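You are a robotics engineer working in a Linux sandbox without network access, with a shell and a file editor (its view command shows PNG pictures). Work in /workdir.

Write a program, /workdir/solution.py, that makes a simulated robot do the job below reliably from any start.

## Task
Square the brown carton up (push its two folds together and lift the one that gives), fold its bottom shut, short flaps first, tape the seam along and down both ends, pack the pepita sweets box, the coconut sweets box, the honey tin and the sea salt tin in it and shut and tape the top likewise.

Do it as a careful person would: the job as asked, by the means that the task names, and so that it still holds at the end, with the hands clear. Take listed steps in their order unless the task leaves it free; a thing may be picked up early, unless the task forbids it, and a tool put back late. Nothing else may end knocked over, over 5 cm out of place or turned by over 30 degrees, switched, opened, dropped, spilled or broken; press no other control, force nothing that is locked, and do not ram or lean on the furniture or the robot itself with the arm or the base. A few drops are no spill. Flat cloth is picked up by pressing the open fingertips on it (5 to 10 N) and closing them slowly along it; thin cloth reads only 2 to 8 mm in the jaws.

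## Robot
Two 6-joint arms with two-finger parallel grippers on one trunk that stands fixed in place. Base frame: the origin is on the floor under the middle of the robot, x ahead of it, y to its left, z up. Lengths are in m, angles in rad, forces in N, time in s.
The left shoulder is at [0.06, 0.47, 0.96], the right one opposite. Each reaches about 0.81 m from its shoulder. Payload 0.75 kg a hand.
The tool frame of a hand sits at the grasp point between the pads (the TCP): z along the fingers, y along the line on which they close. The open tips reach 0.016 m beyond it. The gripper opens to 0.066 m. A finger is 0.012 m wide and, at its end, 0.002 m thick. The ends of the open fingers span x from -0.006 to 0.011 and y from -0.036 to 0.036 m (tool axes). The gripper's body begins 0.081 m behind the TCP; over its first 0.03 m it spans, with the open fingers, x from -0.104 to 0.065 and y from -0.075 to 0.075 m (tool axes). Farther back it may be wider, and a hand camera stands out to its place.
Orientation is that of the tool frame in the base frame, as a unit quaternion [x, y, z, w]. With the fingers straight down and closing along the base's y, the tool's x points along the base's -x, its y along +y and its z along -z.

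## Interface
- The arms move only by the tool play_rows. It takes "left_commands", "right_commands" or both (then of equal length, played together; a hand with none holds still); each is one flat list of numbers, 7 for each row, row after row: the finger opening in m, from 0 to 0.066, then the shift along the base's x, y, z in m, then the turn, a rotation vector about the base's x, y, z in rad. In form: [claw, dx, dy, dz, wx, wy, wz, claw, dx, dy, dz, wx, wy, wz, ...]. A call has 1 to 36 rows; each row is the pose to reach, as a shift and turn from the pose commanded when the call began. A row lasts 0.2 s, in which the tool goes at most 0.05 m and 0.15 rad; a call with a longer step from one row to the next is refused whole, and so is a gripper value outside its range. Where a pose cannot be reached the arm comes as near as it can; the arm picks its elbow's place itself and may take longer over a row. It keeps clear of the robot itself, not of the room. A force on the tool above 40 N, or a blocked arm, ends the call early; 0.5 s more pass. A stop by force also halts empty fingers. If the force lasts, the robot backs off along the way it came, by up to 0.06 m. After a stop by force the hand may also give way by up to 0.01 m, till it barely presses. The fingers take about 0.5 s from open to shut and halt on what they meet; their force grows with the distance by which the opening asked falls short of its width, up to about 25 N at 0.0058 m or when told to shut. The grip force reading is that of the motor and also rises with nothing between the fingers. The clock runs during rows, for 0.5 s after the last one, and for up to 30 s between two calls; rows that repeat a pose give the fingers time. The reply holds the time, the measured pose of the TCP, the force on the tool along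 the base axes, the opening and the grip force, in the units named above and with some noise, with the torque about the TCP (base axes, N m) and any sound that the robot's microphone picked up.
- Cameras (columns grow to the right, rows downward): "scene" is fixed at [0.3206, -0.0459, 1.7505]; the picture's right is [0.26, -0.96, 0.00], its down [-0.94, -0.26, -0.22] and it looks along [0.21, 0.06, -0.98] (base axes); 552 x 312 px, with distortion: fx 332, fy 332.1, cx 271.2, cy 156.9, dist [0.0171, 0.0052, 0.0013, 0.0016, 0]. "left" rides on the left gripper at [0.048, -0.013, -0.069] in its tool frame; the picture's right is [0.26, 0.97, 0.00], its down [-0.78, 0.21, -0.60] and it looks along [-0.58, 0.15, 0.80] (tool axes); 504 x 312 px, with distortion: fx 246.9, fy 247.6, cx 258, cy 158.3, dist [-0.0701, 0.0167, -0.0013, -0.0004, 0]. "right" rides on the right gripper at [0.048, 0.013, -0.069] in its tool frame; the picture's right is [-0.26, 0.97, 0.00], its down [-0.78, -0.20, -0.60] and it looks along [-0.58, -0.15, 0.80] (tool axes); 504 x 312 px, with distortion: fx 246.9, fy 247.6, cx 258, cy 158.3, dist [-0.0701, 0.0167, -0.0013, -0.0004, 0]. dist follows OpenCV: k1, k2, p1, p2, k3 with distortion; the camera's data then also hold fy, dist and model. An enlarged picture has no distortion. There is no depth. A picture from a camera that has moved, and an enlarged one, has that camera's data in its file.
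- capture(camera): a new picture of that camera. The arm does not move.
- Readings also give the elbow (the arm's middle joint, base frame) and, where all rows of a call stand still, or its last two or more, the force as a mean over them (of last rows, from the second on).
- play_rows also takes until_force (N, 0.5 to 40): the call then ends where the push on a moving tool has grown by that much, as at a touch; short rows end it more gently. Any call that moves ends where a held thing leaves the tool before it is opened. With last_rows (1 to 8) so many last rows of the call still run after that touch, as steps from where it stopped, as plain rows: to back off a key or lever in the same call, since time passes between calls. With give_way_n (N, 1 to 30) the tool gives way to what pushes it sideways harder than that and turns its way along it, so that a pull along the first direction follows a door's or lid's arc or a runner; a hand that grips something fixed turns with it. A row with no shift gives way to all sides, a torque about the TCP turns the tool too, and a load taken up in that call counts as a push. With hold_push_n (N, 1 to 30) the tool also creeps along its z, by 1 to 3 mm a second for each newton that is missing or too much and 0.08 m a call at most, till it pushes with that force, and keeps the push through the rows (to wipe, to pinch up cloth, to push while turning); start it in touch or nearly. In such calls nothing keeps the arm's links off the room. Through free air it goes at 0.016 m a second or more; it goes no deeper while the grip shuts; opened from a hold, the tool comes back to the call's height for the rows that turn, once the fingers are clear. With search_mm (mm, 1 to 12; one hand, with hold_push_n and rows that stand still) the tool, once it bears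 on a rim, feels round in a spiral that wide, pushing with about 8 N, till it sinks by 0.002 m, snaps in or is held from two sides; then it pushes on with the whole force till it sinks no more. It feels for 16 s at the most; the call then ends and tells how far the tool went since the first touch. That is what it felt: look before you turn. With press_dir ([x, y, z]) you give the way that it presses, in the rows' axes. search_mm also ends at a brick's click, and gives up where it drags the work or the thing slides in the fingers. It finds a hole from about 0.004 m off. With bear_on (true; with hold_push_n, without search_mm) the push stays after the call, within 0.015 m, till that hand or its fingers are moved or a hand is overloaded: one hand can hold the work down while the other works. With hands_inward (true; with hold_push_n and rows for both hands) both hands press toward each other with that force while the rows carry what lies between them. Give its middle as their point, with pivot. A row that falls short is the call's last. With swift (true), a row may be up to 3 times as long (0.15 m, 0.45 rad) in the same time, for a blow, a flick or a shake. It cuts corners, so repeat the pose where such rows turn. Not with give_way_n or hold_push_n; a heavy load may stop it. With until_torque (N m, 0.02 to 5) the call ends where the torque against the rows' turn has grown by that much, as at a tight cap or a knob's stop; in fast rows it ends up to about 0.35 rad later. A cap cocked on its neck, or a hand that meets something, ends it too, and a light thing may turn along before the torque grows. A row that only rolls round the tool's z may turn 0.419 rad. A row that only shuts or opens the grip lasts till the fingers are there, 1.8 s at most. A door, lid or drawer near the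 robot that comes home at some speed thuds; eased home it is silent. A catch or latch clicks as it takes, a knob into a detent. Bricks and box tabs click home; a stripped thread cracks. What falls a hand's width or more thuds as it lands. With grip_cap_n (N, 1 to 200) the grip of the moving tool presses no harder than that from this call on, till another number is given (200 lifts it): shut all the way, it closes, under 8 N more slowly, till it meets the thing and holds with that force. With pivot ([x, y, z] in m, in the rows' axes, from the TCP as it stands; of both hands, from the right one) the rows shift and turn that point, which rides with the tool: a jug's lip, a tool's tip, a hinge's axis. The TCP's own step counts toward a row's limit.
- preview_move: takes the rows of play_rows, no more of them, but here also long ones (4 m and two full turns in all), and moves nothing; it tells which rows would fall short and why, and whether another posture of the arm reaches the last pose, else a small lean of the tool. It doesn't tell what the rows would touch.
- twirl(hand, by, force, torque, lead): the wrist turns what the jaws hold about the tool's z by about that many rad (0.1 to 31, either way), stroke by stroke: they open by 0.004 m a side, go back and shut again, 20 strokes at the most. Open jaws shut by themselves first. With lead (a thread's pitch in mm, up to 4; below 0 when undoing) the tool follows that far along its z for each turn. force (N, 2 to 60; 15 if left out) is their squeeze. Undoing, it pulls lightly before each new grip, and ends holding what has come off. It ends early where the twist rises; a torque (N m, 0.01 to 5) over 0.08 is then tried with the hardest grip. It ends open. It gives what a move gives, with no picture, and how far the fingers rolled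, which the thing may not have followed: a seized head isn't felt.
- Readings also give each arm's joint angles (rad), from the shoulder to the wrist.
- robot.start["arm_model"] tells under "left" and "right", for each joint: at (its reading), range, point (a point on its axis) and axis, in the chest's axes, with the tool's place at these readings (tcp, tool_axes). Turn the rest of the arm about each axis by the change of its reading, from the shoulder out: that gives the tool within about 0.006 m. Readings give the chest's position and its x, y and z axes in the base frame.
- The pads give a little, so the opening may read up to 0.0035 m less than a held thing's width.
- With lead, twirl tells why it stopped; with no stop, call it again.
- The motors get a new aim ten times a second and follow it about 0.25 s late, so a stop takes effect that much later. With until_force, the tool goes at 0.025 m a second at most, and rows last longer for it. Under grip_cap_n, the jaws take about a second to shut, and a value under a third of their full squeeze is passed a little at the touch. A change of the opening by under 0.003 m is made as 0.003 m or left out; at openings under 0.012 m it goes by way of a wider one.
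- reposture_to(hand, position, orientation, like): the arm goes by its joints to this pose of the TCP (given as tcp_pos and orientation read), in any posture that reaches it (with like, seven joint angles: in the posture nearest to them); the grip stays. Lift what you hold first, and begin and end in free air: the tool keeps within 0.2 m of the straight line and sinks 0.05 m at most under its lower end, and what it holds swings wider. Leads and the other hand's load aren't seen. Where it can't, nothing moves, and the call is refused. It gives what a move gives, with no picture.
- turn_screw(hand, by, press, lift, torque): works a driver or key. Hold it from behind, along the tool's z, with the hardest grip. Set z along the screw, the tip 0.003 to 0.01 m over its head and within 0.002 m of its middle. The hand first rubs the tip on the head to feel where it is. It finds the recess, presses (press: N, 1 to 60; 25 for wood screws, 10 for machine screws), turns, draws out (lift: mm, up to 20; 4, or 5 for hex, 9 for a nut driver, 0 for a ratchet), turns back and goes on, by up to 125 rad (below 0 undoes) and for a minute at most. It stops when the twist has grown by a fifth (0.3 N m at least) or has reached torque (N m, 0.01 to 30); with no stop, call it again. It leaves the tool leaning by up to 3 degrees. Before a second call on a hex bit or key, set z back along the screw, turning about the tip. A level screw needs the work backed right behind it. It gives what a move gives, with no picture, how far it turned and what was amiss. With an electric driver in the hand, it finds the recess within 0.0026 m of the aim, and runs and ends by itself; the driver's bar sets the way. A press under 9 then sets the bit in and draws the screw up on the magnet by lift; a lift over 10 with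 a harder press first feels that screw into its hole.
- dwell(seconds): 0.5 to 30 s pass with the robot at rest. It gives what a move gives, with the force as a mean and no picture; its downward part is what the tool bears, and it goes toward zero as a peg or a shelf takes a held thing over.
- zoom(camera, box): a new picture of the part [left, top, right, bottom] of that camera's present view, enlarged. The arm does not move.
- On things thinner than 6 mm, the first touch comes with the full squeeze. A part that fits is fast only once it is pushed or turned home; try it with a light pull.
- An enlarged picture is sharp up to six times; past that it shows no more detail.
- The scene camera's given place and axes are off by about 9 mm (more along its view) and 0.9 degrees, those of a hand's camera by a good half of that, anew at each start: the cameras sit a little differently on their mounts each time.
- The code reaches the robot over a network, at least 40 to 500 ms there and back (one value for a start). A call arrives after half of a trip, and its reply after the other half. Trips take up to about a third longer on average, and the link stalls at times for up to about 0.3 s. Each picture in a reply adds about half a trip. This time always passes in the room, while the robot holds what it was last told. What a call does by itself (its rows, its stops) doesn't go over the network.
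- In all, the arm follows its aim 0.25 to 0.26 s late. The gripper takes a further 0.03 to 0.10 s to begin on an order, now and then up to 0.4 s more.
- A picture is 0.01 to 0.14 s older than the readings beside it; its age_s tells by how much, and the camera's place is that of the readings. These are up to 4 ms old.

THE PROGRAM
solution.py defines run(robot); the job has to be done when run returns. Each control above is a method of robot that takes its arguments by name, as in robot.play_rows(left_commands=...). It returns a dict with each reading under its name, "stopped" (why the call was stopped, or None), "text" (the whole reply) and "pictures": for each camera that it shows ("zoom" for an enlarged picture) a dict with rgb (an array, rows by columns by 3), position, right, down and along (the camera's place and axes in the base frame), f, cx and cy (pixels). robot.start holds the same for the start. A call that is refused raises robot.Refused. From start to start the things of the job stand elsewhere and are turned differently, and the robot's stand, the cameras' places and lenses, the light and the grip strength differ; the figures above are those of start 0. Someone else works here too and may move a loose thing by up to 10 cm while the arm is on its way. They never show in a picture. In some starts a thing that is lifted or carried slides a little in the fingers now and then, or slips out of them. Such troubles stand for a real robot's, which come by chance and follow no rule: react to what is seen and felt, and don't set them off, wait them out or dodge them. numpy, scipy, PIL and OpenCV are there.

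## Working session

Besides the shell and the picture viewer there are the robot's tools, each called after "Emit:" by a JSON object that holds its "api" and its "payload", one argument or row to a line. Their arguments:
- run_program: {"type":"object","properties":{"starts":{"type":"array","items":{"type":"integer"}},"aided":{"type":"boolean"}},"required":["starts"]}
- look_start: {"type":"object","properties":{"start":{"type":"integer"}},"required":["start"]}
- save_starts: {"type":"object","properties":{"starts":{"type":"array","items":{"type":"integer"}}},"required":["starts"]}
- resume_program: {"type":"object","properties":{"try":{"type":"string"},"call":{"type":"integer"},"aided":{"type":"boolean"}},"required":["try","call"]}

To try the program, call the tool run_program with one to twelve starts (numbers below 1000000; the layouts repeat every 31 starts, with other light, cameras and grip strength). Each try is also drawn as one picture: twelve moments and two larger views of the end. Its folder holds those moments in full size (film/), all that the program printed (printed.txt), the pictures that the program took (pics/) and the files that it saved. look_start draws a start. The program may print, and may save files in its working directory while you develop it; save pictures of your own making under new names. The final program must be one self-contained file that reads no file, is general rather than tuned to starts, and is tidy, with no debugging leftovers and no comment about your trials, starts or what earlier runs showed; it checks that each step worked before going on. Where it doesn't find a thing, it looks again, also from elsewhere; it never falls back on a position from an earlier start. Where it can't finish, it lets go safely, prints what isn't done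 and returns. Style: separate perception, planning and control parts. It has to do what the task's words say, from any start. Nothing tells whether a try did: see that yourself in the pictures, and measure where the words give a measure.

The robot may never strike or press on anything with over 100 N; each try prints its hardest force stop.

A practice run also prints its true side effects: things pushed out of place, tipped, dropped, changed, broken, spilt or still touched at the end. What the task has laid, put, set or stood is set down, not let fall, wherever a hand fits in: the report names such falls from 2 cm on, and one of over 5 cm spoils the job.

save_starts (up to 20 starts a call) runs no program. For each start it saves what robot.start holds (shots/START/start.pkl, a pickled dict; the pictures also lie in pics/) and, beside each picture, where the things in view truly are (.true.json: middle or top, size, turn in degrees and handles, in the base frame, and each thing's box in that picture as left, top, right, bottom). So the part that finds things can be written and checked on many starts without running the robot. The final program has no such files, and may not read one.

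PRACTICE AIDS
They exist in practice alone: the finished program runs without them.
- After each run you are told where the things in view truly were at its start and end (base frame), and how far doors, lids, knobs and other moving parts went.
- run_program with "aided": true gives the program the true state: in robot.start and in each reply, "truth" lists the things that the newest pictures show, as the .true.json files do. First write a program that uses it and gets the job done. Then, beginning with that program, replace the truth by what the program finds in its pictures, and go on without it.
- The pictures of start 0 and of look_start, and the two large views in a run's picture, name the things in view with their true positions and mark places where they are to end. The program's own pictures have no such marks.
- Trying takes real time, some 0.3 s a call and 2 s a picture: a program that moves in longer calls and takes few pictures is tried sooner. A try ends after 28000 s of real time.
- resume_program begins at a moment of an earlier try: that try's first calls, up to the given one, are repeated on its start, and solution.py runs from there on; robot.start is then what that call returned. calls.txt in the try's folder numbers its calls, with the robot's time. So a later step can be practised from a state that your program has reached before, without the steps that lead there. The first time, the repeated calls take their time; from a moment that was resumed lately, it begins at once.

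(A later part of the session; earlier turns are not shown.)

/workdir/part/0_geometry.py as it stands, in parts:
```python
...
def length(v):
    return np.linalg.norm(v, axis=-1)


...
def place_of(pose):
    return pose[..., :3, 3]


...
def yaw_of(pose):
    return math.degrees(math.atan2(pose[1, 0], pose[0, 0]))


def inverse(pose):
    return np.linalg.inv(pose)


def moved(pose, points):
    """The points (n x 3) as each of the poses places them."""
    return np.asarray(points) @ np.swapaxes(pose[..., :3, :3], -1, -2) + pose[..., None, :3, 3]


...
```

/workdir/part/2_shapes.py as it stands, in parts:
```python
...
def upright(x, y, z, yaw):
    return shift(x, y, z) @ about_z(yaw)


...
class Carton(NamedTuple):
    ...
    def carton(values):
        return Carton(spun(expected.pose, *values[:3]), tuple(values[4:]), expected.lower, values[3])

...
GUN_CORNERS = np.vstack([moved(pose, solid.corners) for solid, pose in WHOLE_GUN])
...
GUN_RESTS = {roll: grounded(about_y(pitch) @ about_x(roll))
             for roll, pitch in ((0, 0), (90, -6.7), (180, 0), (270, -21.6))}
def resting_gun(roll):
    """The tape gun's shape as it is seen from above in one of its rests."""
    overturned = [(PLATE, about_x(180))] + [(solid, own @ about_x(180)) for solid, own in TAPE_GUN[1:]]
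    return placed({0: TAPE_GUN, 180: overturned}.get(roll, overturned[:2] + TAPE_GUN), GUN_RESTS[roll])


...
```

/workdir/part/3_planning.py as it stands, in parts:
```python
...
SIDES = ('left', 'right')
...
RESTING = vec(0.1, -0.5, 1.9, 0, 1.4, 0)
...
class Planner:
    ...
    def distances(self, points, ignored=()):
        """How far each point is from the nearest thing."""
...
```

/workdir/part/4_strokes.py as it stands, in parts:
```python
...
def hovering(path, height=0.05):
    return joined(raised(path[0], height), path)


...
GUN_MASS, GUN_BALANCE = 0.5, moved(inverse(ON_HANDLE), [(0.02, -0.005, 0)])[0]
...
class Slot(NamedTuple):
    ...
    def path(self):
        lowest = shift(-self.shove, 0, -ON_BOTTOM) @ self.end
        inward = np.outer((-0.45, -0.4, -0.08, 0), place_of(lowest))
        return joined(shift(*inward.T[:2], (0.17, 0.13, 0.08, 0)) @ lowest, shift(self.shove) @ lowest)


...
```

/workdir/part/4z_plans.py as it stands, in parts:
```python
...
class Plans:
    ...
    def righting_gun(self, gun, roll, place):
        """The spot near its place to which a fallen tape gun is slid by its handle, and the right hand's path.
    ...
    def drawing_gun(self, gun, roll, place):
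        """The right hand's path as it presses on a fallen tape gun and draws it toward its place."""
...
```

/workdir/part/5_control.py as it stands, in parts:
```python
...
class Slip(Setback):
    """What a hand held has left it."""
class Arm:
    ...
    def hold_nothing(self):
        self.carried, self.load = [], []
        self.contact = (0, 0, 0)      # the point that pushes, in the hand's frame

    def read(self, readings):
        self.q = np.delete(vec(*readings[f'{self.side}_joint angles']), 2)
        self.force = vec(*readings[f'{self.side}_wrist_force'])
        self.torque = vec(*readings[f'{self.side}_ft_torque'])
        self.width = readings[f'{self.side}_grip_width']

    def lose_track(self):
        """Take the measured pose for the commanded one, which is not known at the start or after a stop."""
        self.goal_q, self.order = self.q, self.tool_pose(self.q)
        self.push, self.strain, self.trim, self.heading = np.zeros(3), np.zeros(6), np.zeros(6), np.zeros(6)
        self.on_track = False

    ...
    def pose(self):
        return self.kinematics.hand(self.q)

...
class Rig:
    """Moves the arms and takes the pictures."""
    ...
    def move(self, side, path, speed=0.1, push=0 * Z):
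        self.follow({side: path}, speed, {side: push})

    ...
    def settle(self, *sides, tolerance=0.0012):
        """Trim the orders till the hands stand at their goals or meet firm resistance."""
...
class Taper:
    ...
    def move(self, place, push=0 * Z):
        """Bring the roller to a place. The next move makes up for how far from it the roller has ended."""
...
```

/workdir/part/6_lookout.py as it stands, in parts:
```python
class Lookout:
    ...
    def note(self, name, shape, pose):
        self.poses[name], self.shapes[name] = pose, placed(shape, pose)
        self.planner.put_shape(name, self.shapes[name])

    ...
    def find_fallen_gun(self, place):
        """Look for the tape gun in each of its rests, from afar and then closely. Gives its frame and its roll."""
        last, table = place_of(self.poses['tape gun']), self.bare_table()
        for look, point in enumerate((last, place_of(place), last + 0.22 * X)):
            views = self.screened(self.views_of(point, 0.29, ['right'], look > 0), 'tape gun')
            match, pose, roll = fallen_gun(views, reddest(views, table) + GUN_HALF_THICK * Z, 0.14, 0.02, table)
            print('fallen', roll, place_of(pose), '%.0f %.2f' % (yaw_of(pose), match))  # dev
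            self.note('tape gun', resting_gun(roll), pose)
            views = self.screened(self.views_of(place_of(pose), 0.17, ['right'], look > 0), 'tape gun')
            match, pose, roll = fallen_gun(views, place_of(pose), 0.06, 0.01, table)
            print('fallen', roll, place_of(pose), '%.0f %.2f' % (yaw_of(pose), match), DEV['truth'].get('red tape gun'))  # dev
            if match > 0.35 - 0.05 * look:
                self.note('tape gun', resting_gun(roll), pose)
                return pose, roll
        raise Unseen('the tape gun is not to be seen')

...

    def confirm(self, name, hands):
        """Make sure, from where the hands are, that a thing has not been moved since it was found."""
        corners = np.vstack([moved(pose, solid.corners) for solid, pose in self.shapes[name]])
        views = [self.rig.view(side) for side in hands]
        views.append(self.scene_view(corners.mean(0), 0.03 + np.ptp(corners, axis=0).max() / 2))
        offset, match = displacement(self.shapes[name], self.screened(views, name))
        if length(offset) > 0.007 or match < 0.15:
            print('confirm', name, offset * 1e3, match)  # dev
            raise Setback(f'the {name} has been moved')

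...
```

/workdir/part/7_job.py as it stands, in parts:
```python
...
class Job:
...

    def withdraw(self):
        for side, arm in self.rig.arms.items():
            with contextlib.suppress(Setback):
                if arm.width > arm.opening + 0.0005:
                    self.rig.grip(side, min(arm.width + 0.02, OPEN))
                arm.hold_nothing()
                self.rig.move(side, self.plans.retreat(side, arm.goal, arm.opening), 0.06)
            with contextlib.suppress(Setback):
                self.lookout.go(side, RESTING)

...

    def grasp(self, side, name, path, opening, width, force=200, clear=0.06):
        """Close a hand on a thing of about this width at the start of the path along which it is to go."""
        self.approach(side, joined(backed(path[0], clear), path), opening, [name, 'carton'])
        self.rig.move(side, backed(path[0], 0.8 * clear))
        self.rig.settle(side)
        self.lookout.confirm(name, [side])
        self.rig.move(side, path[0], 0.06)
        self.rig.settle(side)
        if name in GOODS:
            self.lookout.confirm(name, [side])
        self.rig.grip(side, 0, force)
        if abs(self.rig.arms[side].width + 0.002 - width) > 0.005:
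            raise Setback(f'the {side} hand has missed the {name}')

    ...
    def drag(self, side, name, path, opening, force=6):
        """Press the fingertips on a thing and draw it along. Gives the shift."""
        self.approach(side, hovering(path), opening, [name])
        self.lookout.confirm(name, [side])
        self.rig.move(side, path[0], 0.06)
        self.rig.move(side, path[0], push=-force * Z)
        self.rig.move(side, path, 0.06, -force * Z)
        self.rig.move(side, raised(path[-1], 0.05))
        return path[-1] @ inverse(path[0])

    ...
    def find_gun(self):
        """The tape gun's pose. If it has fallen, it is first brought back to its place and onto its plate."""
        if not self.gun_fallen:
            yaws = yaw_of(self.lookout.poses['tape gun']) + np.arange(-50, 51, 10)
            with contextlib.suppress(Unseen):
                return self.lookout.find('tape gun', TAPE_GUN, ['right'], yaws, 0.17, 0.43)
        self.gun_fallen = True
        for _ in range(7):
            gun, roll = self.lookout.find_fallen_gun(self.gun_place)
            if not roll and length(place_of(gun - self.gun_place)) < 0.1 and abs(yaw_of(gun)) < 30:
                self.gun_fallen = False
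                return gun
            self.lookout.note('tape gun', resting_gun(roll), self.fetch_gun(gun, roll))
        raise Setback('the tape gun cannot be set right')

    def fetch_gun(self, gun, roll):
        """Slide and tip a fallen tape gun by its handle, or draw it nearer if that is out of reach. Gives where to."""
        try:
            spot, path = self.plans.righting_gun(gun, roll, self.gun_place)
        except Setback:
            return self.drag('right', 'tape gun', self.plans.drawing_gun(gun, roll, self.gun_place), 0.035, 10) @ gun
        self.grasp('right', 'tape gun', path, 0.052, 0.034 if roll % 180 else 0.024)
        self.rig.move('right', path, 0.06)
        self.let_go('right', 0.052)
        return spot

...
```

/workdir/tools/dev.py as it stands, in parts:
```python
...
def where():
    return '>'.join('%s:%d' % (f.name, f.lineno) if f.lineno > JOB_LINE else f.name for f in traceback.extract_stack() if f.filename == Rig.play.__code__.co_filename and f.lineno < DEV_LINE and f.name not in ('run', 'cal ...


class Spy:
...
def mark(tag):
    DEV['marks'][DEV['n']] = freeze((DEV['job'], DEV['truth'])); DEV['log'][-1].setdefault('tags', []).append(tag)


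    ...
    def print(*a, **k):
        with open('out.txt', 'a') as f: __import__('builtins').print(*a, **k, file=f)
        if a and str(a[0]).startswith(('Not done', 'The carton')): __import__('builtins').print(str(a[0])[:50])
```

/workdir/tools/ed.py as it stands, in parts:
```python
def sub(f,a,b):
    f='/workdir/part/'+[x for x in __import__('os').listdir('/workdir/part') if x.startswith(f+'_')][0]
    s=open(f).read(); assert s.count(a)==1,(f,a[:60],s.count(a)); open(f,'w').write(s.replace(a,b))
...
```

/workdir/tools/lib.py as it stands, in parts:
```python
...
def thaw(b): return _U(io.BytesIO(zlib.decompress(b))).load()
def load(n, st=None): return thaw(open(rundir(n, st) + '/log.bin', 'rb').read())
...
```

```bash
cd /workdir; cat > /tmp/e.py <<'E'
exec(open('/workdir/tools/ed.py').read())
sub('6','match > 0.35 - 0.05 * look','match > 0.45 - 0.05 * look')
sub('6','def confirm(self, name, hands):','def confirm(self, name, hands, leeway=0.007):')
sub('6','if length(offset) > 0.007 or match < 0.15:','if length(offset) > leeway or match < 0.15:')
sub('7','''    def withdraw(self):
        for side, arm in self.rig.arms.items():
            with''','''    def withdraw(self, sides=SIDES):
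        for side in sides:
            arm = self.rig.arms[side]
            with''')
sub('7','def grasp(self, side, name, path, opening, width, force=200, clear=0.06):','def grasp(self, side, name, path, opening, width, force=200, clear=0.06, leeway=0.007):')
sub('7','''        self.rig.settle(side)
        self.lookout.confirm(name, [side])
        self.rig.move(side, path[0], 0.06)
        self.rig.settle(side)
        if name''','''        self.rig.settle(side)
        self.lookout.confirm(name, [side], leeway)
        self.rig.move(side, path[0], 0.06)
        self.rig.settle(side)
        if name''')
sub('7','''hovering(path), opening, [name])
        self.lookout.confirm(name, [side])''','''hovering(path), opening, [name])
        self.lookout.confirm(name, [side], 0.015)''')
sub('7','''        for _ in range(7):
            gun, roll''','''        for _ in range(9):
            gun, roll''')
sub('7','''            self.lookout.note('tape gun', resting_gun(roll), self.fetch_gun(gun, roll))
''','''            try:
                self.lookout.note('tape gun', resting_gun(roll), self.fetch_gun(gun, roll))
            except Setback as setback:
                print(f'Setback: {setback}')
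                self.withdraw(['right'])
''')
sub('7',"path, 0.052, 0.034 if roll % 180 else 0.024)","path, 0.052, 0.034 if roll % 180 else 0.024, leeway=0.014)")
E
python3 /tmp/e.py; sed -n '1,60p' part/4z_plans.py; sed -n '/^def least/,/^# =====/p' part/3_planning.py; cat > /tmp/sw.py <<'E'
exec(open('/workdir/tools/lib.py').read())
rng=np.random.default_rng(int(sys.argv[1]))
for run,st in [(90,33),(89,16),(89,19),(90,39)][int(sys.argv[1])::2]:
    log,marks=load(run,st); calls=[e['n'] for e in log if 'shut' in e.get('tags',[])]
    for c in calls[:2]:
        job=thaw(marks[c])[0]; P=job.plans; L=job.lookout
        for a in job.rig.arms.values(): a.q=a.goal_q=RESTING; a.hold_nothing()
        print(run,st,c,'front %.2f'%L.table_front,'carton',place_of(job.carton.pose),'place',place_of(job.gun_place),flush=True)
        n=0
        while n<10:
            roll=int(rng.choice([0,90,180,270])); gun=upright(job.carton.pose[0,3]+rng.uniform(-0.08,0.25),job.carton.pose[1,3]-rng.uniform(0.15,0.55),job.gun_place[2,3],rng.uniform(-180,180))
            cs=moved(gun@GUN_RESTS[roll],GUN_CORNERS)
            if job.planner.distances(cs,('table','tape gun')).min()<-0.01 or gun[0,3]<L.table_front+0.05: continue
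            n+=1; out='  %3d %s %4.0f:'%(roll,place_of(gun)[:2].round(2),yaw_of(gun)); t=time.time()
            for k in range(4):
                L.note('tape gun',resting_gun(roll),gun)
                try: P.righting_gun(gun,roll,job.gun_place); out+=' right'; break
                except Setback:
                    try: path=P.drawing_gun(gun,roll,job.gun_place); gun=path[-1]@inverse(path[0])@gun; out+=' draw'
                    except Setback: out+=' FAIL'; break
            print(out,'%.0fs'%(time.time()-t),flush=True)
E
(timeout 550 python3 /tmp/sw.py 0 > /tmp/s0.txt 2>&1 & timeout 550 python3 /tmp/sw.py 1 > /tmp/s1.txt 2>&1; wait); cat /tmp/s0.txt /tmp/s1.txt
```

```text
HULL = np.array(list(itertools.product(np.linspace(-0.105, 0.105, 7), np.linspace(-0.075, 0.075, 5),
                                       (-ON_FLAPS, -ON_BOTTOM, 0.03, ON_FLAPS))))


def by_nearness(poses, start):
    """Upright poses, ordered by how little they are shifted and turned from the start."""
    return sorted(poses, key=lambda pose: length(place_of(pose - start)[:2])
                  + 0.002 * abs(wrapped(yaw_of(pose) - yaw_of(start))))


def grid(xs, ys, z, yaws):
    return [upright(x, y, z, yaw) for x, y, yaw in itertools.product(xs, ys, yaws)]


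class Plans:
    """Chooses, among the ways to do a piece of work, one that suits this room."""

    def __init__(self, planner, table_z, table_front):
        self.planner, self.table_z, self.table_front = planner, table_z, table_front

    def ease(self, side, path, opening=0.0, touching=('carton',), carried=()):
        return self.planner.rated(side, path, opening, touching, carried)[0]

    def room(self, poses, overhang=0.0):
        """The ease with which the carton fits on the table in these poses."""
        points = moved(poses, HULL)
        low = points[..., 2] < self.table_z + 0.02
        return min(self.planner.distances(points, ('table', 'carton')).min() / 0.025,
                   (points[low][:, 0].min(initial=9) - self.table_front + overhang + 0.015) / 0.02)

    def retreat(self, side, pose, opening):
        """The pose to which a hand best goes straight to get clear of whatever it is at."""
        def gain(end):
            path = np.linspace(pose, end, 8)
            q = self.planner.arms[side].kinematics.postures(path)[0]
            gaps = self.planner.clearance(side, q, opening, other_arm=True) if (q[1:, 2] > JOINT_LOW[2]).all() else -1
            return np.minimum(gaps, 0.03).mean() - 0.02 * length(place_of(end - pose))

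        return max((raised(backed(pose, back), up) for back in (0, 0.03, 0.07) for up in (0, 0.03, 0.07, 0.15)), key=gain)

    def stroke_ease(self, stroke, path):
        return self.ease(stroke.side, path, stroke.opening, ('carton', 'tape gun')[:1 + bool(stroke.carried)],
                         stroke.carried)

    def stroke(self, name, pose):
        return easiest(STROKES[name].paths, lambda path: self.stroke_ease(STROKES[name], pose @ path), name)

    def work_ease(self, pose, late=False):
        """The ease of shutting and taping the carton in this pose, and of turning it over if it stands on its flaps.

        Late in the work, when its short flaps are folded, it may overhang the table but must leave reach to spare.
        """
        on_flaps = pose[2, 3] - self.table_z > 0.1
        strokes = [(stroke, spun(pose, 0.008 * late, 0, 0) if stroke.carried else pose)
                   for name, stroke in (STROKES if on_flaps else SEALING).items() if not (late and name in SHORT_FOLDS)]
        return least(itertools.chain([self.room(pose, 0.02 * (late or not on_flaps))], (
            most(self.stroke_ease(stroke, place @ path) for path in stroke.paths) for stroke, place in strokes)))

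    def work_pose(self, height, late=False):
        poses = grid(np.arange(0.38, 0.58, 0.015), np.arange(-0.22, -0.03, 0.02), self.table_z + height,
def least(eases):
    """The least of the eases, which are not worked out further than to the first that cannot be done."""
    lowest = 1.0
    for ease in eases:
        lowest = min(lowest, ease)
        if lowest <= 0:
            break
    return lowest


def most(eases):
    """The greatest of the eases, which are not worked out further than to the first easy one."""
    greatest = -9.0
    for ease in eases:
        greatest = max(greatest, ease)
        if greatest > EASY:
            break
    return greatest


def easiest(options, ease, what):
    """The first of the options that is easy, or else the easiest that can be done."""
    best, best_ease = None, 0.0
    for option in options:
        own = ease(option)
        if own > EASY:
            return option
        if own > best_ease * 1.1:
            best, best_ease = option, own
    if not best_ease:
        raise Setback(f'no room or reach to {what}')
    return best


90 33 346 front 0.38 carton [ 0.4757 -0.0932  0.8497] place [ 0.573  -0.5811  0.7582]
  270 [ 0.48 -0.26] -174: right 1s
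  180 [ 0.66 -0.61]   38: right 0s
  270 [ 0.58 -0.62]  114: right 0s
  270 [ 0.45 -0.59]   15: right 0s
  180 [ 0.49 -0.41] -170: right 1s
    0 [ 0.62 -0.5 ]   42: right 0s
    0 [ 0.52 -0.64]  173: right 0s
   90 [ 0.61 -0.52]  -40: right 0s
  180 [ 0.44 -0.53]    9: right 0s
   90 [ 0.56 -0.6 ]  156: right 0s
90 33 905 front 0.38 carton [ 0.4841 -0.1004  0.7832] place [ 0.573  -0.5811  0.7582]
   90 [ 0.52 -0.48]  -64: right 0s
  180 [ 0.52 -0.41]  140: right 0s
  180 [ 0.48 -0.5 ] -150: right 0s
   90 [ 0.66 -0.35]  136: draw right 1s
  270 [ 0.67 -0.34] -161: draw right 1s
   90 [ 0.54 -0.33] -147: right 0s
  180 [ 0.5  -0.52] -108: right 0s
  180 [ 0.72 -0.4 ] -142: draw draw right 1s
  180 [ 0.71 -0.43]  164: draw right 1s
  180 [ 0.57 -0.42]   43: right 0s
89 19 331 front 0.23 carton [ 0.4561 -0.151   0.8496] place [ 0.3991 -0.677   0.7581]
   90 [ 0.69 -0.48]   93: draw right 0s
  270 [ 0.54 -0.51]  103: right 0s
    0 [ 0.62 -0.59]  156: right 0s
   90 [ 0.41 -0.59]  154: right 1s
  180 [ 0.38 -0.65]  173: right 0s
  270 [ 0.69 -0.36]  170: draw right 0s
   90 [ 0.65 -0.49]  -96: right 1s
  270 [ 0.64 -0.67]  -84: right 0s
   90 [ 0.52 -0.67] -165: right 0s
  180 [ 0.62 -0.55] -170: right 0s
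89 19 893 front 0.23 carton [ 0.4892 -0.1422  0.7831] place [ 0.3991 -0.677   0.7581]
  270 [ 0.41 -0.6 ]    5: right 0s
  180 [ 0.52 -0.46]  168: right 0s
    0 [ 0.59 -0.4 ]  -93: right 0s
    0 [ 0.48 -0.34]  -76: right 0s
  270 [ 0.6  -0.51]  111: right 0s
    0 [ 0.5  -0.46]  115: right 0s
  180 [ 0.62 -0.68]  -47: right 0s
    0 [ 0.61 -0.63] -128: right 0s
  180 [ 0.54 -0.66] -164: right 0s
  180 [ 0.55 -0.62] -176: right 0s
89 16 285 front 0.32 carton [ 0.4336 -0.0873  0.8504] place [ 0.534  -0.6225  0.7589]
   90 [ 0.67 -0.29]  162: draw right 0s
  180 [ 0.46 -0.41]  118: right 0s
   90 [ 0.54 -0.25]   91: right 0s
   90 [ 0.53 -0.37]  104: right 0s
    0 [ 0.5  -0.29]  -35: right 0s
   90 [ 0.42 -0.34]   90: right 0s
    0 [ 0.51 -0.63]  166: right 0s
   90 [ 0.59 -0.45]  -80: right 0s
  180 [ 0.67 -0.44] -138: draw right 1s
    0 [ 0.56 -0.55]   41: right 0s
89 16 825 front 0.32 carton [ 0.4833 -0.1059  0.7839] place [ 0.534  -0.6225  0.7589]
  270 [ 0.42 -0.47]  -15: right 0s
  270 [ 0.42 -0.51]  127: right 0s
    0 [ 0.49 -0.59]    3: right 0s
  180 [ 0.57 -0.56] -127: right 0s
  180 [ 0.63 -0.57] -111: draw right 0s
    0 [ 0.69 -0.61]  -10: right 0s
  270 [ 0.49 -0.26]   52: right 0s
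   90 [ 0.68 -0.37] -103: draw right 0s
  180 [ 0.61 -0.58]  167: draw right 1s
  270 [ 0.56 -0.61]  -28: right 0s
90 39 283 front 0.28 carton [ 0.4383 -0.0909  0.8475] place [ 0.4794 -0.7007  0.756 ]
    0 [ 0.55 -0.25]   62: draw right 0s
   90 [ 0.63 -0.6 ]   58: right 0s
  270 [ 0.44 -0.55] -104: right 0s
  270 [ 0.38 -0.57] -121: right 0s
  270 [ 0.48 -0.37]   69: right 0s
  180 [ 0.49 -0.24]  -86: draw right 1s
    0 [ 0.5  -0.28]   48: right 0s
  270 [ 0.6 -0.5]  -25: right 0s
   90 [ 0.64 -0.49]  112: right 0s
   90 [ 0.54 -0.32]  179: right 0s
90 39 859 front 0.28 carton [ 0.504  -0.0997  0.781 ] place [ 0.4794 -0.7007  0.756 ]
   90 [ 0.5  -0.35] -154: right 0s
  270 [ 0.68 -0.53] -134: draw right 0s
   90 [ 0.55 -0.42]   59: right 0s
  180 [ 0.62 -0.59]   82: right 0s
   90 [ 0.54 -0.43]  -48: right 0s
    0 [ 0.49 -0.36]  -67: right 0s
    0 [ 0.53 -0.48]  170: right 0s
  270 [ 0.69 -0.55]   35: right 0s
  270 [ 0.73 -0.53]    0: right 0s
    0 [ 0.59 -0.56]  -74: right 0s
```

```bash
cd /workdir; grep -h "SETBACK.*left the tool" runs/*/out.txt | grep -i "gun" | cut -c1-330; grep -l "SETBACK.*left the tool.*gun" runs/*/out.txt; sed -n '/^def tape_legs/,/^def taping/p' part/4_strokes.py; cat > /tmp/w.py <<'E'
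exec(open('/workdir/tools/lib.py').read())
for run,st in ((83,15),(84,9),(84,17),(79,1)):
    try: log=load(run,st)[0]
    except Exception as x: print(x); continue
    for i,e in enumerate(log):
        if e.get('stopped') and 'left the tool' in e['stopped'] and 'gun' in e['where']:
            t0=[x['t'] for x in log[:i] if 'hoisted' in x.get('tags',[])]
            print(run,st,e['n'],e['t'],'hoisted',t0[-1:],e['right_tcp_pos'],e['where'][-110:])
            print('   ',[ (t['centre'],t['yaw']) for x in log[i:i+25] for t in x.get('truth',[]) if t['name']=='red tape gun'][-1:])
E
python3 /tmp/w.py
```

```text
m40 f62 slide 0 14 [sw0.3 -2 [ 0 -3  0]] [sw1.9 -1 [ 1 -2  0]] 6.0/3r 5.3/4r 6.2/4r | [sw0.5 1 [-1  0  0]] 10.4/2r 9.5/3r 8.8/3r | 8.4/3 8.8/3r 8.8/3r 8.9/3r | [sw-0.7 1 [-3  1  0]] 5.4/-3r 6.4/-5rr | 4.9/-5 5.1/-6S 366 SETBACK stopped in row 31 (right hand): the held thing left the tool; the commanded pose is now the measured o
m36 f51 slide 0 13 flat 24.0 [sw0.2 -1 [2 1 1]] [sw1.2 -2 [ 3 -1  2]] 5.5/4r 6.4/5r 5.3/5r | 347 SETBACK stopped in row 1 (right hand): the held thing left the tool; the commanded pose is now the measured one attempt:1976>seal:2374>tape_seam:2239>use_gun:2270>lay_tape:2293>line_up>fly>move
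m44 f57 slide 0 -0 flat 24.0 [sw3.0 -1 [0 1 0]] [sw3.5 -1 [0 0 1]] 4.6/14 4.8/16r 4.6/16r | [sw6.2 -1 [ 4  0 -1]] 8.2/6r 8.6/8r 8.5/9r | 8.1/10 9.1/12r 8.3/12r 8.2/12r | [sw4.9 -0 [7 1 0]] 4.4/-9r 5.7/-10r 5.6/-12r | 5.1/-13 4.9/-15S 452 SETBACK stopped in row 13 (right hand): the held thing left the tool; the commanded pose is 
runs/083_start15/out.txt
runs/084_start17/out.txt
runs/084_start9/out.txt
def tape_legs(flatter=0):
    """The legs of the tape gun's stroke, with the roller's places as for roller_at.

    A gun that is held flatter bears harder on the near wall, but asks more of the arm's reach.
    """
    upper, middle, lower = 34 - flatter * vec(1, 0.7, 0.3)
    return {'beside': [(0.06, 0.035, 72)],
            'to the far wall': [(0.13, 0.03, 56), (0.131, -0.02, 68), (0.126, -0.054, 80), (0.121, -0.054, 80)],
            'up': [(0.113, -0.054, 81), (0.113, -0.034, 76), (0.113, -0.013, 68)],
            'to the top': [(0.122, -0.009, 67), (0.12, 0.009, 64), (0.109, 0.023, 58), (0.08, 0.026, 44),
                           (0.08, 0.02, 44)],
            'over': [(x, 0.012, 44) for x in (0.08, 0.048, 0.015)],
            'along': [(x, 0.012, 42) for x in (0.015, -0.02, -0.052, -0.084)],
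            'to the edge': [(-0.095, 0.012, 42)],
            'to the near wall': [(-0.11, 0.013, 41), (-0.128, 0.01, lower), (-0.129, -0.019, upper),
                                 (-0.122, -0.019, upper)],
            'down': [(-0.113, -0.019, upper), (-0.113, -0.026, middle), (-0.113, -0.047, lower)],
            'cut': [(-0.113, -0.056, 35), (-0.114, -0.056, 50), (-0.118, -0.056, 61)],
            'off': [(-0.142, -0.054, 58), (-0.142, 0.06, 55)]}


def taping(flatter=0, swivel=0):
83 15 366 594.9 hoisted [516.2] [0.4064, -0.4931, 1.0571] attempt:1954>seal:2335>tape_seam:2240>put_gun_down:2247>bear_gun:2278>move
    []
84 9 452 643.9 hoisted [541.4] [0.5552, -0.5449, 0.8723] attempt:1976>seal:2374>tape_seam:2239>use_gun:2277>put_gun_down:2282>bear_gun:2315>move
    [([0.587, -0.525, 0.757], 69.0)]
84 17 347 552.5 hoisted [528.4] [0.5021, -0.0751, 1.0907] attempt:1976>seal:2374>tape_seam:2239>use_gun:2270>lay_tape:2293>line_up>fly>move
    []
```

```bash
cd /workdir; cat > exp/d1.py <<'E'


def main(job):
    key = int(round(DEV['truth']['brown carton']['centre'][0] * 1000)) if 'brown carton' in DEV['truth'] else 0
    plan = list({378: (3, 11, 22), 452: (5, 14, 24), 411: (7, 17, 2), 413: (9, 20, 25)}.get(key, (4, 12, 23)))
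    count = [0]
    follow = Rig.follow

    def dropping(self, paths, speed=0.1, pushes=None, openings=None, **options):
        follow(self, paths, speed, pushes, openings, **options)
        r = self.arms['right']
        if plan and 'right' in paths and r.carried and not r.push.any() and r.load[0][1] == GUN_MASS:
            count[0] += 1
            if count[0] >= plan[0]:
                print('\n==== DROP', plan.pop(0), DEV['n'], 't', DEV['t'], place_of(r.pose), where()[-80:]); count[0] = 0
                mark('drop')
                with contextlib.suppress(Setback):
                    follow(self, {'right': [r.goal] * 4}, openings={'right': 0.04})
                r.lose_track(); r.opening = 0.04
                raise Slip('dropped')
    Rig.follow = dropping
    Job.steps = lambda self, f=Job.steps: [s for i, s in enumerate(f(self)) if i in (0, 1, 2, 3, 4, 12)]
    job.run()
    print(DEV['truth'].get('red tape gun'))
E
tools/mk exp/d1.py; cat tools/dry; tools/mk; timeout 500 tools/dry 3 2>&1 | tail -8; tools/mk exp/d1.py
```

```text
#!/usr/bin/env python3
"""dry START... -- run solution.py on a kinematic mock; perception returns what is expected"""
import sys, os, signal, glob, json, pickle
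signal.alarm(560)
G = dict(__name__='sol', glob=glob, json=json, os=os); exec(compile(open('/workdir/solution.py').read(), 'solution.py', 'exec'), G)
exec(open('/workdir/tools/world.py').read().split('\n', 1)[1], G); exec(open('/workdir/tools/mock.py').read(), G)
os.makedirs('/tmp/dry', exist_ok=True); os.chdir('/tmp/dry')
for st in sys.argv[1:]:
    print('--', st, end=' '); G['DEV'].update(log=[], marks={}); G['DEV'].pop('job', 0); G['run'](G['Mock'](int(st)))
f100 f100 pDone: pack the honey tin
f100 f100 pDone: pack the sea salt tin
f100 f100 pDone: pack the coconut sweets box
f100 f100 pDone: pack the pepita sweets box
mccnf100 flat 24.0 sDone: shut and tape its top
f100 f100 pDone: put the tape gun back
The carton is packed and taped shut.
calls 697 t 1228
```

Emit:
{"api": "run_program", "payload": {
  "starts": [20,21,22,23],
  "aided": true
}}

```text
start 20: the program ran to its end; ended at 137 s after 83 calls; force stops 0; side effects: none; picture: runs/092_start20/film.png
truly, at the start (base frame, m): brown carton middle [0.378, -0.228, 0.732], turned -64.0 degrees; pepita sweets box middle [0.523, 0.171, 0.753], turned -113.0 degrees; brown carton inside top [0.338, -0.248, 0.803], turned -64.0 degrees; coconut sweets box middle [0.399, 0.103, 0.758], turned -105.0 degrees; honey tin middle [0.432, 0.202, 0.759], turned -109.0 degrees; sea salt tin middle [0.489, 0.072, 0.759], turned -109.0 degrees; parts board middle [0.462, 0.139, 0.734], turned -109.0 degrees; brown carton left wall middle [0.365, -0.201, 0.738], turned to 2.0 degrees (shut 90.0, open 0.0); brown carton left bottom flap middle [0.291, -0.237, 0.738], turned to 0.0 degrees (shut 90.0, open 0.0); brown carton front bottom flap middle [0.3, -0.266, 0.732], turned to 0.0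 degrees (shut 90.0, open 0.0); brown carton left top flap middle [0.439, -0.165, 0.738], turned to 0.0 degrees (shut 90.0, open 0.0); brown carton back wall middle [0.44, -0.354, 0.741], turned to 178.0 degrees (shut 90.0, open 0.0); brown carton front top flap middle [0.455, -0.19, 0.732], turned to 0.0 degrees (shut 90.0, open 0.0); brown carton back bottom flap middle [0.362, -0.392, 0.741], turned to 0.0 degrees (shut 90.0, open 0.0); brown carton back top flap middle [0.517, -0.316, 0.741], turned to 0.0 degrees (shut 90.0, open 0.0)
truly, at the end (base frame, m): brown carton middle [0.378, -0.228, 0.732], turned -64.0 degrees; pepita sweets box middle [0.523, 0.171, 0.753], turned -113.0 degrees; brown carton inside top [0.338, -0.248, 0.803], turned -64.0 degrees; coconut sweets box middle [0.399, 0.103, 0.758], turned -105.0 degrees; honey tin middle [0.432, 0.202, 0.759], turned -109.0 degrees; sea salt tin middle [0.489, 0.072, 0.759], turned -109.0 degrees; brown carton back bottom flap middle [0.362, -0.392, 0.741], turned to 0.0 degrees (shut 90.0, open 0.0); red tape gun middle [0.393, -0.607, 0.759], turned -3.0 degrees; brown carton back wall middle [0.44, -0.354, 0.741], turned to 178.0 degrees (shut 90.0, open 0.0); brown carton front bottom flap middle [0.3, -0.266, 0.732], turned to 0.0 degrees (shut 90.0, open 0.0); brown carton left bottom flap middle [0.291, -0.237, 0.738], turned to 0.0 degrees (shut 90.0, open 0.0); brown carton back top flap middle [0.517, -0.316, 0.741], turned to 0.0 degrees (shut 90.0, open 0.0)
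truly, parts that move: brown carton left wall turns from 90 (shut) to 0 (open) degrees: 2 at the start, 2 to 2 on the way, 2 at the end; brown carton left bottom flap turns from 90 (shut) to 0 (open) degrees: 0 at the start, 0 to 0 on the way, 0 at the end; brown carton front bottom flap turns from 90 (shut) to 0 (open) degrees: 0 at the start, 0 to 0 on the way, 0 at the end; brown carton left top flap turns from 90 (shut) to 0 (open) degrees: 0 at the start, 0 to 0 on the way, 0 at the end; brown carton back wall turns from 90 (shut) to 0 (open) degrees: 178 at the start, 178 to 178 on the way, 178 at the end; brown carton front top flap turns from 90 (shut) to 0 (open) degrees: 0 at the start, 0 to 0 on the way, 0 at the end; brown carton back bottom flap turns from 90 (shut) to 0 (open) degrees: 0 at the start, 0 to 0 on the way, 0 at the end; brown carton back top flap turns from 90 (shut) to 0 (open) degrees: 0 at the start, 0 to 0 on the way, 0 at the end

start 21: the program ran to its end; ended at 129 s after 83 calls; force stops 0; side effects: none; picture: runs/092_start21/film.png
truly, at the start (base frame, m): brown carton middle [0.452, -0.208, 0.732], turned -97.0 degrees; pepita sweets box middle [0.519, 0.195, 0.753], turned -79.0 degrees; brown carton inside top [0.408, -0.203, 0.803], turned -97.0 degrees; coconut sweets box middle [0.454, 0.068, 0.758], turned -71.0 degrees; honey tin middle [0.426, 0.17, 0.759], turned -75.0 degrees; sea salt tin middle [0.547, 0.094, 0.759], turned -75.0 degrees; brown carton left bottom flap middle [0.374, -0.168, 0.738], turned to 0.0 degrees (shut 90.0, open 0.0); brown carton front bottom flap middle [0.366, -0.198, 0.732], turned to 0.0 degrees (shut 90.0, open 0.0); brown carton left wall middle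 [0.456, -0.178, 0.738], turned to 2.0 degrees (shut 90.0, open 0.0); brown carton back bottom flap middle [0.349, -0.336, 0.741], turned to 0.0 degrees (shut 90.0, open 0.0); brown carton back wall middle [0.435, -0.347, 0.741], turned to 178.0 degrees (shut 90.0, open 0.0); brown carton left top flap middle [0.538, -0.189, 0.738], turned to 0.0 degrees (shut 90.0, open 0.0); parts board middle [0.486, 0.134, 0.734], turned -75.0 degrees; brown carton front top flap middle [0.538, -0.219, 0.732], turned to 0.0 degrees (shut 90.0, open 0.0); brown carton back top flap middle [0.52, -0.358, 0.741], turned to 0.0 degrees (shut 90.0, open 0.0)
truly, at the end (base frame, m): brown carton middle [0.452, -0.208, 0.732], turned -97.0 degrees; pepita sweets box middle [0.519, 0.195, 0.753], turned -79.0 degrees; brown carton inside top [0.408, -0.203, 0.803], turned -97.0 degrees; coconut sweets box middle [0.454, 0.068, 0.758], turned -71.0 degrees; honey tin middle [0.426, 0.17, 0.759], turned -75.0 degrees; sea salt tin middle [0.547, 0.094, 0.759], turned -75.0 degrees; brown carton back bottom flap middle [0.349, -0.336, 0.741], turned to 0.0 degrees (shut 90.0, open 0.0); brown carton back wall middle [0.435, -0.347, 0.741], turned to 178.0 degrees (shut 90.0, open 0.0); brown carton back top flap middle [0.52, -0.358, 0.741], turned to 0.0 degrees (shut 90.0, open 0.0); red tape gun middle [0.519, -0.605, 0.759], turned 6.0 degrees
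truly, parts that move: brown carton left bottom flap turns from 90 (shut) to 0 (open) degrees: 0 at the start, 0 to 0 on the way, 0 at the end; brown carton front bottom flap turns from 90 (shut) to 0 (open) degrees: 0 at the start, 0 to 0 on the way, 0 at the end; brown carton left wall turns from 90 (shut) to 0 (open) degrees: 2 at the start, 2 to 2 on the way, 2 at the end; brown carton back bottom flap turns from 90 (shut) to 0 (open) degrees: 0 at the start, 0 to 0 on the way, 0 at the end; brown carton back wall turns from 90 (shut) to 0 (open) degrees: 178 at the start, 178 to 178 on the way, 178 at the end; brown carton left top flap turns from 90 (shut) to 0 (open) degrees: 0 at the start, 0 to 0 on the way, 0 at the end; brown carton front top flap turns from 90 (shut) to 0 (open) degrees: 0 at the start, 0 to 0 on the way, 0 at the end; brown carton back top flap turns from 90 (shut) to 0 (open) degrees: 0 at the start, 0 to 0 on the way, 0 at the end

start 22: the program ran to its end; ended at 144 s after 83 calls; force stops 0; side effects: none; picture: runs/092_start22/film.png
truly, at the start (base frame, m): brown carton middle [0.411, -0.177, 0.732], turned -98.0 degrees; pepita sweets box middle [0.572, 0.102, 0.753], turned -167.0 degrees; brown carton inside top [0.367, -0.171, 0.803], turned -98.0 degrees; coconut sweets box middle [0.444, 0.163, 0.758], turned -159.0 degrees; honey tin middle [0.545, 0.194, 0.759], turned -163.0 degrees; sea salt tin middle [0.472, 0.072, 0.759], turned -163.0 degrees; brown carton left wall middle [0.416, -0.147, 0.738], turned to 2.0 degrees (shut 90.0, open 0.0); brown carton left bottom flap middle [0.334, -0.135, 0.738], turned to 0.0 degrees (shut 90.0, open 0.0); brown carton front bottom flap middle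 [0.326, -0.164, 0.732], turned to 0.0 degrees (shut 90.0, open 0.0); brown carton left top flap middle [0.497, -0.159, 0.738], turned to 0.0 degrees (shut 90.0, open 0.0); brown carton front top flap middle [0.497, -0.19, 0.732], turned to 0.0 degrees (shut 90.0, open 0.0); brown carton back wall middle [0.391, -0.316, 0.741], turned to 178.0 degrees (shut 90.0, open 0.0); brown carton back bottom flap middle [0.305, -0.303, 0.741], turned to 0.0 degrees (shut 90.0, open 0.0); parts board middle [0.511, 0.133, 0.734], turned -163.0 degrees; brown carton back top flap middle [0.476, -0.328, 0.741], turned to 0.0 degrees (shut 90.0, open 0.0); carton leaflet middle [0.788, -0.121, 0.863], turned -90.0 degrees
truly, at the end (base frame, m): brown carton middle [0.411, -0.177, 0.732], turned -98.0 degrees; pepita sweets box middle [0.572, 0.102, 0.753], turned -167.0 degrees; brown carton inside top [0.367, -0.171, 0.803], turned -98.0 degrees; coconut sweets box middle [0.444, 0.163, 0.758], turned -159.0 degrees; honey tin middle [0.545, 0.194, 0.759], turned -163.0 degrees; sea salt tin middle [0.472, 0.072, 0.759], turned -163.0 degrees; brown carton back wall middle [0.391, -0.316, 0.741], turned to 178.0 degrees (shut 90.0, open 0.0); brown carton back bottom flap middle [0.305, -0.303, 0.741], turned to 0.0 degrees (shut 90.0, open 0.0); brown carton back top flap middle [0.476, -0.328, 0.741], turned to 0.0 degrees (shut 90.0, open 0.0); red tape gun middle [0.502, -0.555, 0.759], turned 0.0 degrees
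truly, parts that move: brown carton left wall turns from 90 (shut) to 0 (open) degrees: 2 at the start, 2 to 2 on the way, 2 at the end; brown carton left bottom flap turns from 90 (shut) to 0 (open) degrees: 0 at the start, 0 to 0 on the way, 0 at the end; brown carton front bottom flap turns from 90 (shut) to 0 (open) degrees: 0 at the start, 0 to 0 on the way, 0 at the end; brown carton left top flap turns from 90 (shut) to 0 (open) degrees: 0 at the start, 0 to 0 on the way, 0 at the end; brown carton front top flap turns from 90 (shut) to 0 (open) degrees: 0 at the start, 0 to 0 on the way, 0 at the end; brown carton back wall turns from 90 (shut) to 0 (open) degrees: 178 at the start, 178 to 178 on the way, 178 at the end; brown carton back bottom flap turns from 90 (shut) to 0 (open) degrees: 0 at the start, 0 to 0 on the way, 0 at the end; brown carton back top flap turns from 90 (shut) to 0 (open) degrees: 0 at the start, 0 to 0 on the way, 0 at the end

start 23: the program ran to its end; ended at 128 s after 83 calls; force stops 0; side effects: none; picture: runs/092_start23/film.png
truly, at the start (base frame, m): brown carton middle [0.413, -0.139, 0.732], turned -68.0 degrees; pepita sweets box middle [0.519, 0.214, 0.753], turned -78.0 degrees; brown carton inside top [0.372, -0.155, 0.803], turned -68.0 degrees; coconut sweets box middle [0.456, 0.087, 0.758], turned -70.0 degrees; honey tin middle [0.427, 0.188, 0.759], turned -74.0 degrees; sea salt tin middle [0.548, 0.113, 0.759], turned -74.0 degrees; brown carton left bottom flap middle [0.325, -0.141, 0.738], turned to 0.0 degrees (shut 90.0, open 0.0); brown carton left wall middle [0.402, -0.111, 0.738], turned to 2.0 degrees (shut 90.0, open 0.0); brown carton front bottom flap middle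 [0.333, -0.171, 0.732], turned to 0.0 degrees (shut 90.0, open 0.0); brown carton back wall middle [0.465, -0.269, 0.741], turned to 178.0 degrees (shut 90.0, open 0.0); brown carton back bottom flap middle [0.385, -0.301, 0.741], turned to 0.0 degrees (shut 90.0, open 0.0); brown carton left top flap middle [0.479, -0.08, 0.738], turned to 0.0 degrees (shut 90.0, open 0.0); brown carton front top flap middle [0.493, -0.107, 0.732], turned to 0.0 degrees (shut 90.0, open 0.0); parts board middle [0.487, 0.153, 0.734], turned -74.0 degrees; brown carton back top flap middle [0.545, -0.237, 0.741], turned to 0.0 degrees (shut 90.0, open 0.0); red tape gun middle [0.47, -0.54, 0.759], turned -1.0 degrees
truly, at the end (base frame, m): brown carton middle [0.413, -0.139, 0.732], turned -68.0 degrees; pepita sweets box middle [0.519, 0.214, 0.753], turned -78.0 degrees; brown carton inside top [0.372, -0.155, 0.803], turned -68.0 degrees; coconut sweets box middle [0.456, 0.087, 0.758], turned -70.0 degrees; honey tin middle [0.427, 0.188, 0.759], turned -74.0 degrees; sea salt tin middle [0.548, 0.113, 0.759], turned -74.0 degrees; red tape gun middle [0.47, -0.54, 0.759], turned -1.0 degrees; brown carton back bottom flap middle [0.385, -0.301, 0.741], turned to 0.0 degrees (shut 90.0, open 0.0); brown carton back wall middle [0.465, -0.269, 0.741], turned to 178.0 degrees (shut 90.0, open 0.0)
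truly, parts that move: brown carton left bottom flap turns from 90 (shut) to 0 (open) degrees: 0 at the start, 0 to 0 on the way, 0 at the end; brown carton left wall turns from 90 (shut) to 0 (open) degrees: 2 at the start, 2 to 2 on the way, 2 at the end; brown carton front bottom flap turns from 90 (shut) to 0 (open) degrees: 0 at the start, 0 to 0 on the way, 0 at the end; brown carton back wall turns from 90 (shut) to 0 (open) degrees: 178 at the start, 178 to 178 on the way, 178 at the end; brown carton back bottom flap turns from 90 (shut) to 0 (open) degrees: 0 at the start, 0 to 0 on the way, 0 at the end; brown carton left top flap turns from 90 (shut) to 0 (open) degrees: 0 at the start, 0 to 0 on the way, 0 at the end; brown carton front top flap turns from 90 (shut) to 0 (open) degrees: 0 at the start, 0 to 0 on the way, 0 at the end; brown carton back top flap turns from 90 (shut) to 0 (open) degrees: 0 at the start, 0 to 0 on the way, 0 at the end
```

```bash
cd /workdir; cat runs/092_start20/out.txt | cut -c1-300; cat runs/092_start20/printed.txt
```

```text
  File "solution.py", line 1964, in survey
    calibration, marks, doubt = calibrated(views)
                                ~~~~~~~~~~^^^^^^^
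  File "solution.py", line 388, in calibrated
    picture, mark, slopes = sightings(views)
                            ~~~~~~~~~^^^^^^^
TypeError: sightings() missing 5 required positional arguments: 'views', 'around', 'radius', 'yaws', and 'step'

calls 83 t 137.3
```

```bash
cd /workdir; sed -i 's/\bsightings(/likely_poses(/' part/2_shapes.py; grep -n "likely_poses\|sightings" part/*.py; cat >> tools/mk <<'E'
import ast, collections
_t = ast.parse(''.join(open(f).read() for f in sorted(glob.glob('part/*.py'))))
def _names(body):
    for n in body:
        if isinstance(n, (ast.FunctionDef, ast.ClassDef)): yield n.name
        elif isinstance(n, ast.Assign): yield from (x.id for t in n.targets for x in ast.walk(t) if isinstance(x, ast.Name))
for body in [_t.body] + [n.body for n in _t.body if isinstance(n, ast.ClassDef)]:
    twice = [k for k, c in collections.Counter(_names(body)).items() if c > 1]
    if twice: print('DUPLICATE', twice)
E
tools/mk exp/d1.py; grep -n "colour_at\|def likeness\|def reddest\|def fallen_gun\|WHOLE_GUN =" solution.py
```

```text
part/1_perception.py:156:def sightings(views):
part/1_perception.py:195:    picture, mark, slopes = sightings(views)
part/2_shapes.py:135:def likely_poses(shape, views, around, radius, yaws, step, height_doubt=1e-4):
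part/2_shapes.py:153:                for pose, edges in likely_poses(shape, views, around, radius, yaws, step, height_doubt)),
part/2_shapes.py:306:                for pose, _ in likely_poses(resting_gun(roll), views, around, radius, range(0, 360, 15), step)),
282:    def colour_at(self, name, points):
481:        match = np.array([view.colour_at(solid.colour, points) for view in views])
682:WHOLE_GUN = [*TAPE_GUN, (PLATE, about_x(180)), (TAPE_GUN[0][0], TAPE_GUN[0][1] @ about_x(180))]
702:def likeness(shape, views, points):
710:            shown = view.colour_at(colour, seen)
716:def reddest(views, points):
718:    red = sum(view.sees(points) * view.colour_at('red', points) for view in views) / len(views)
723:def fallen_gun(views, around, radius, step, table):
```

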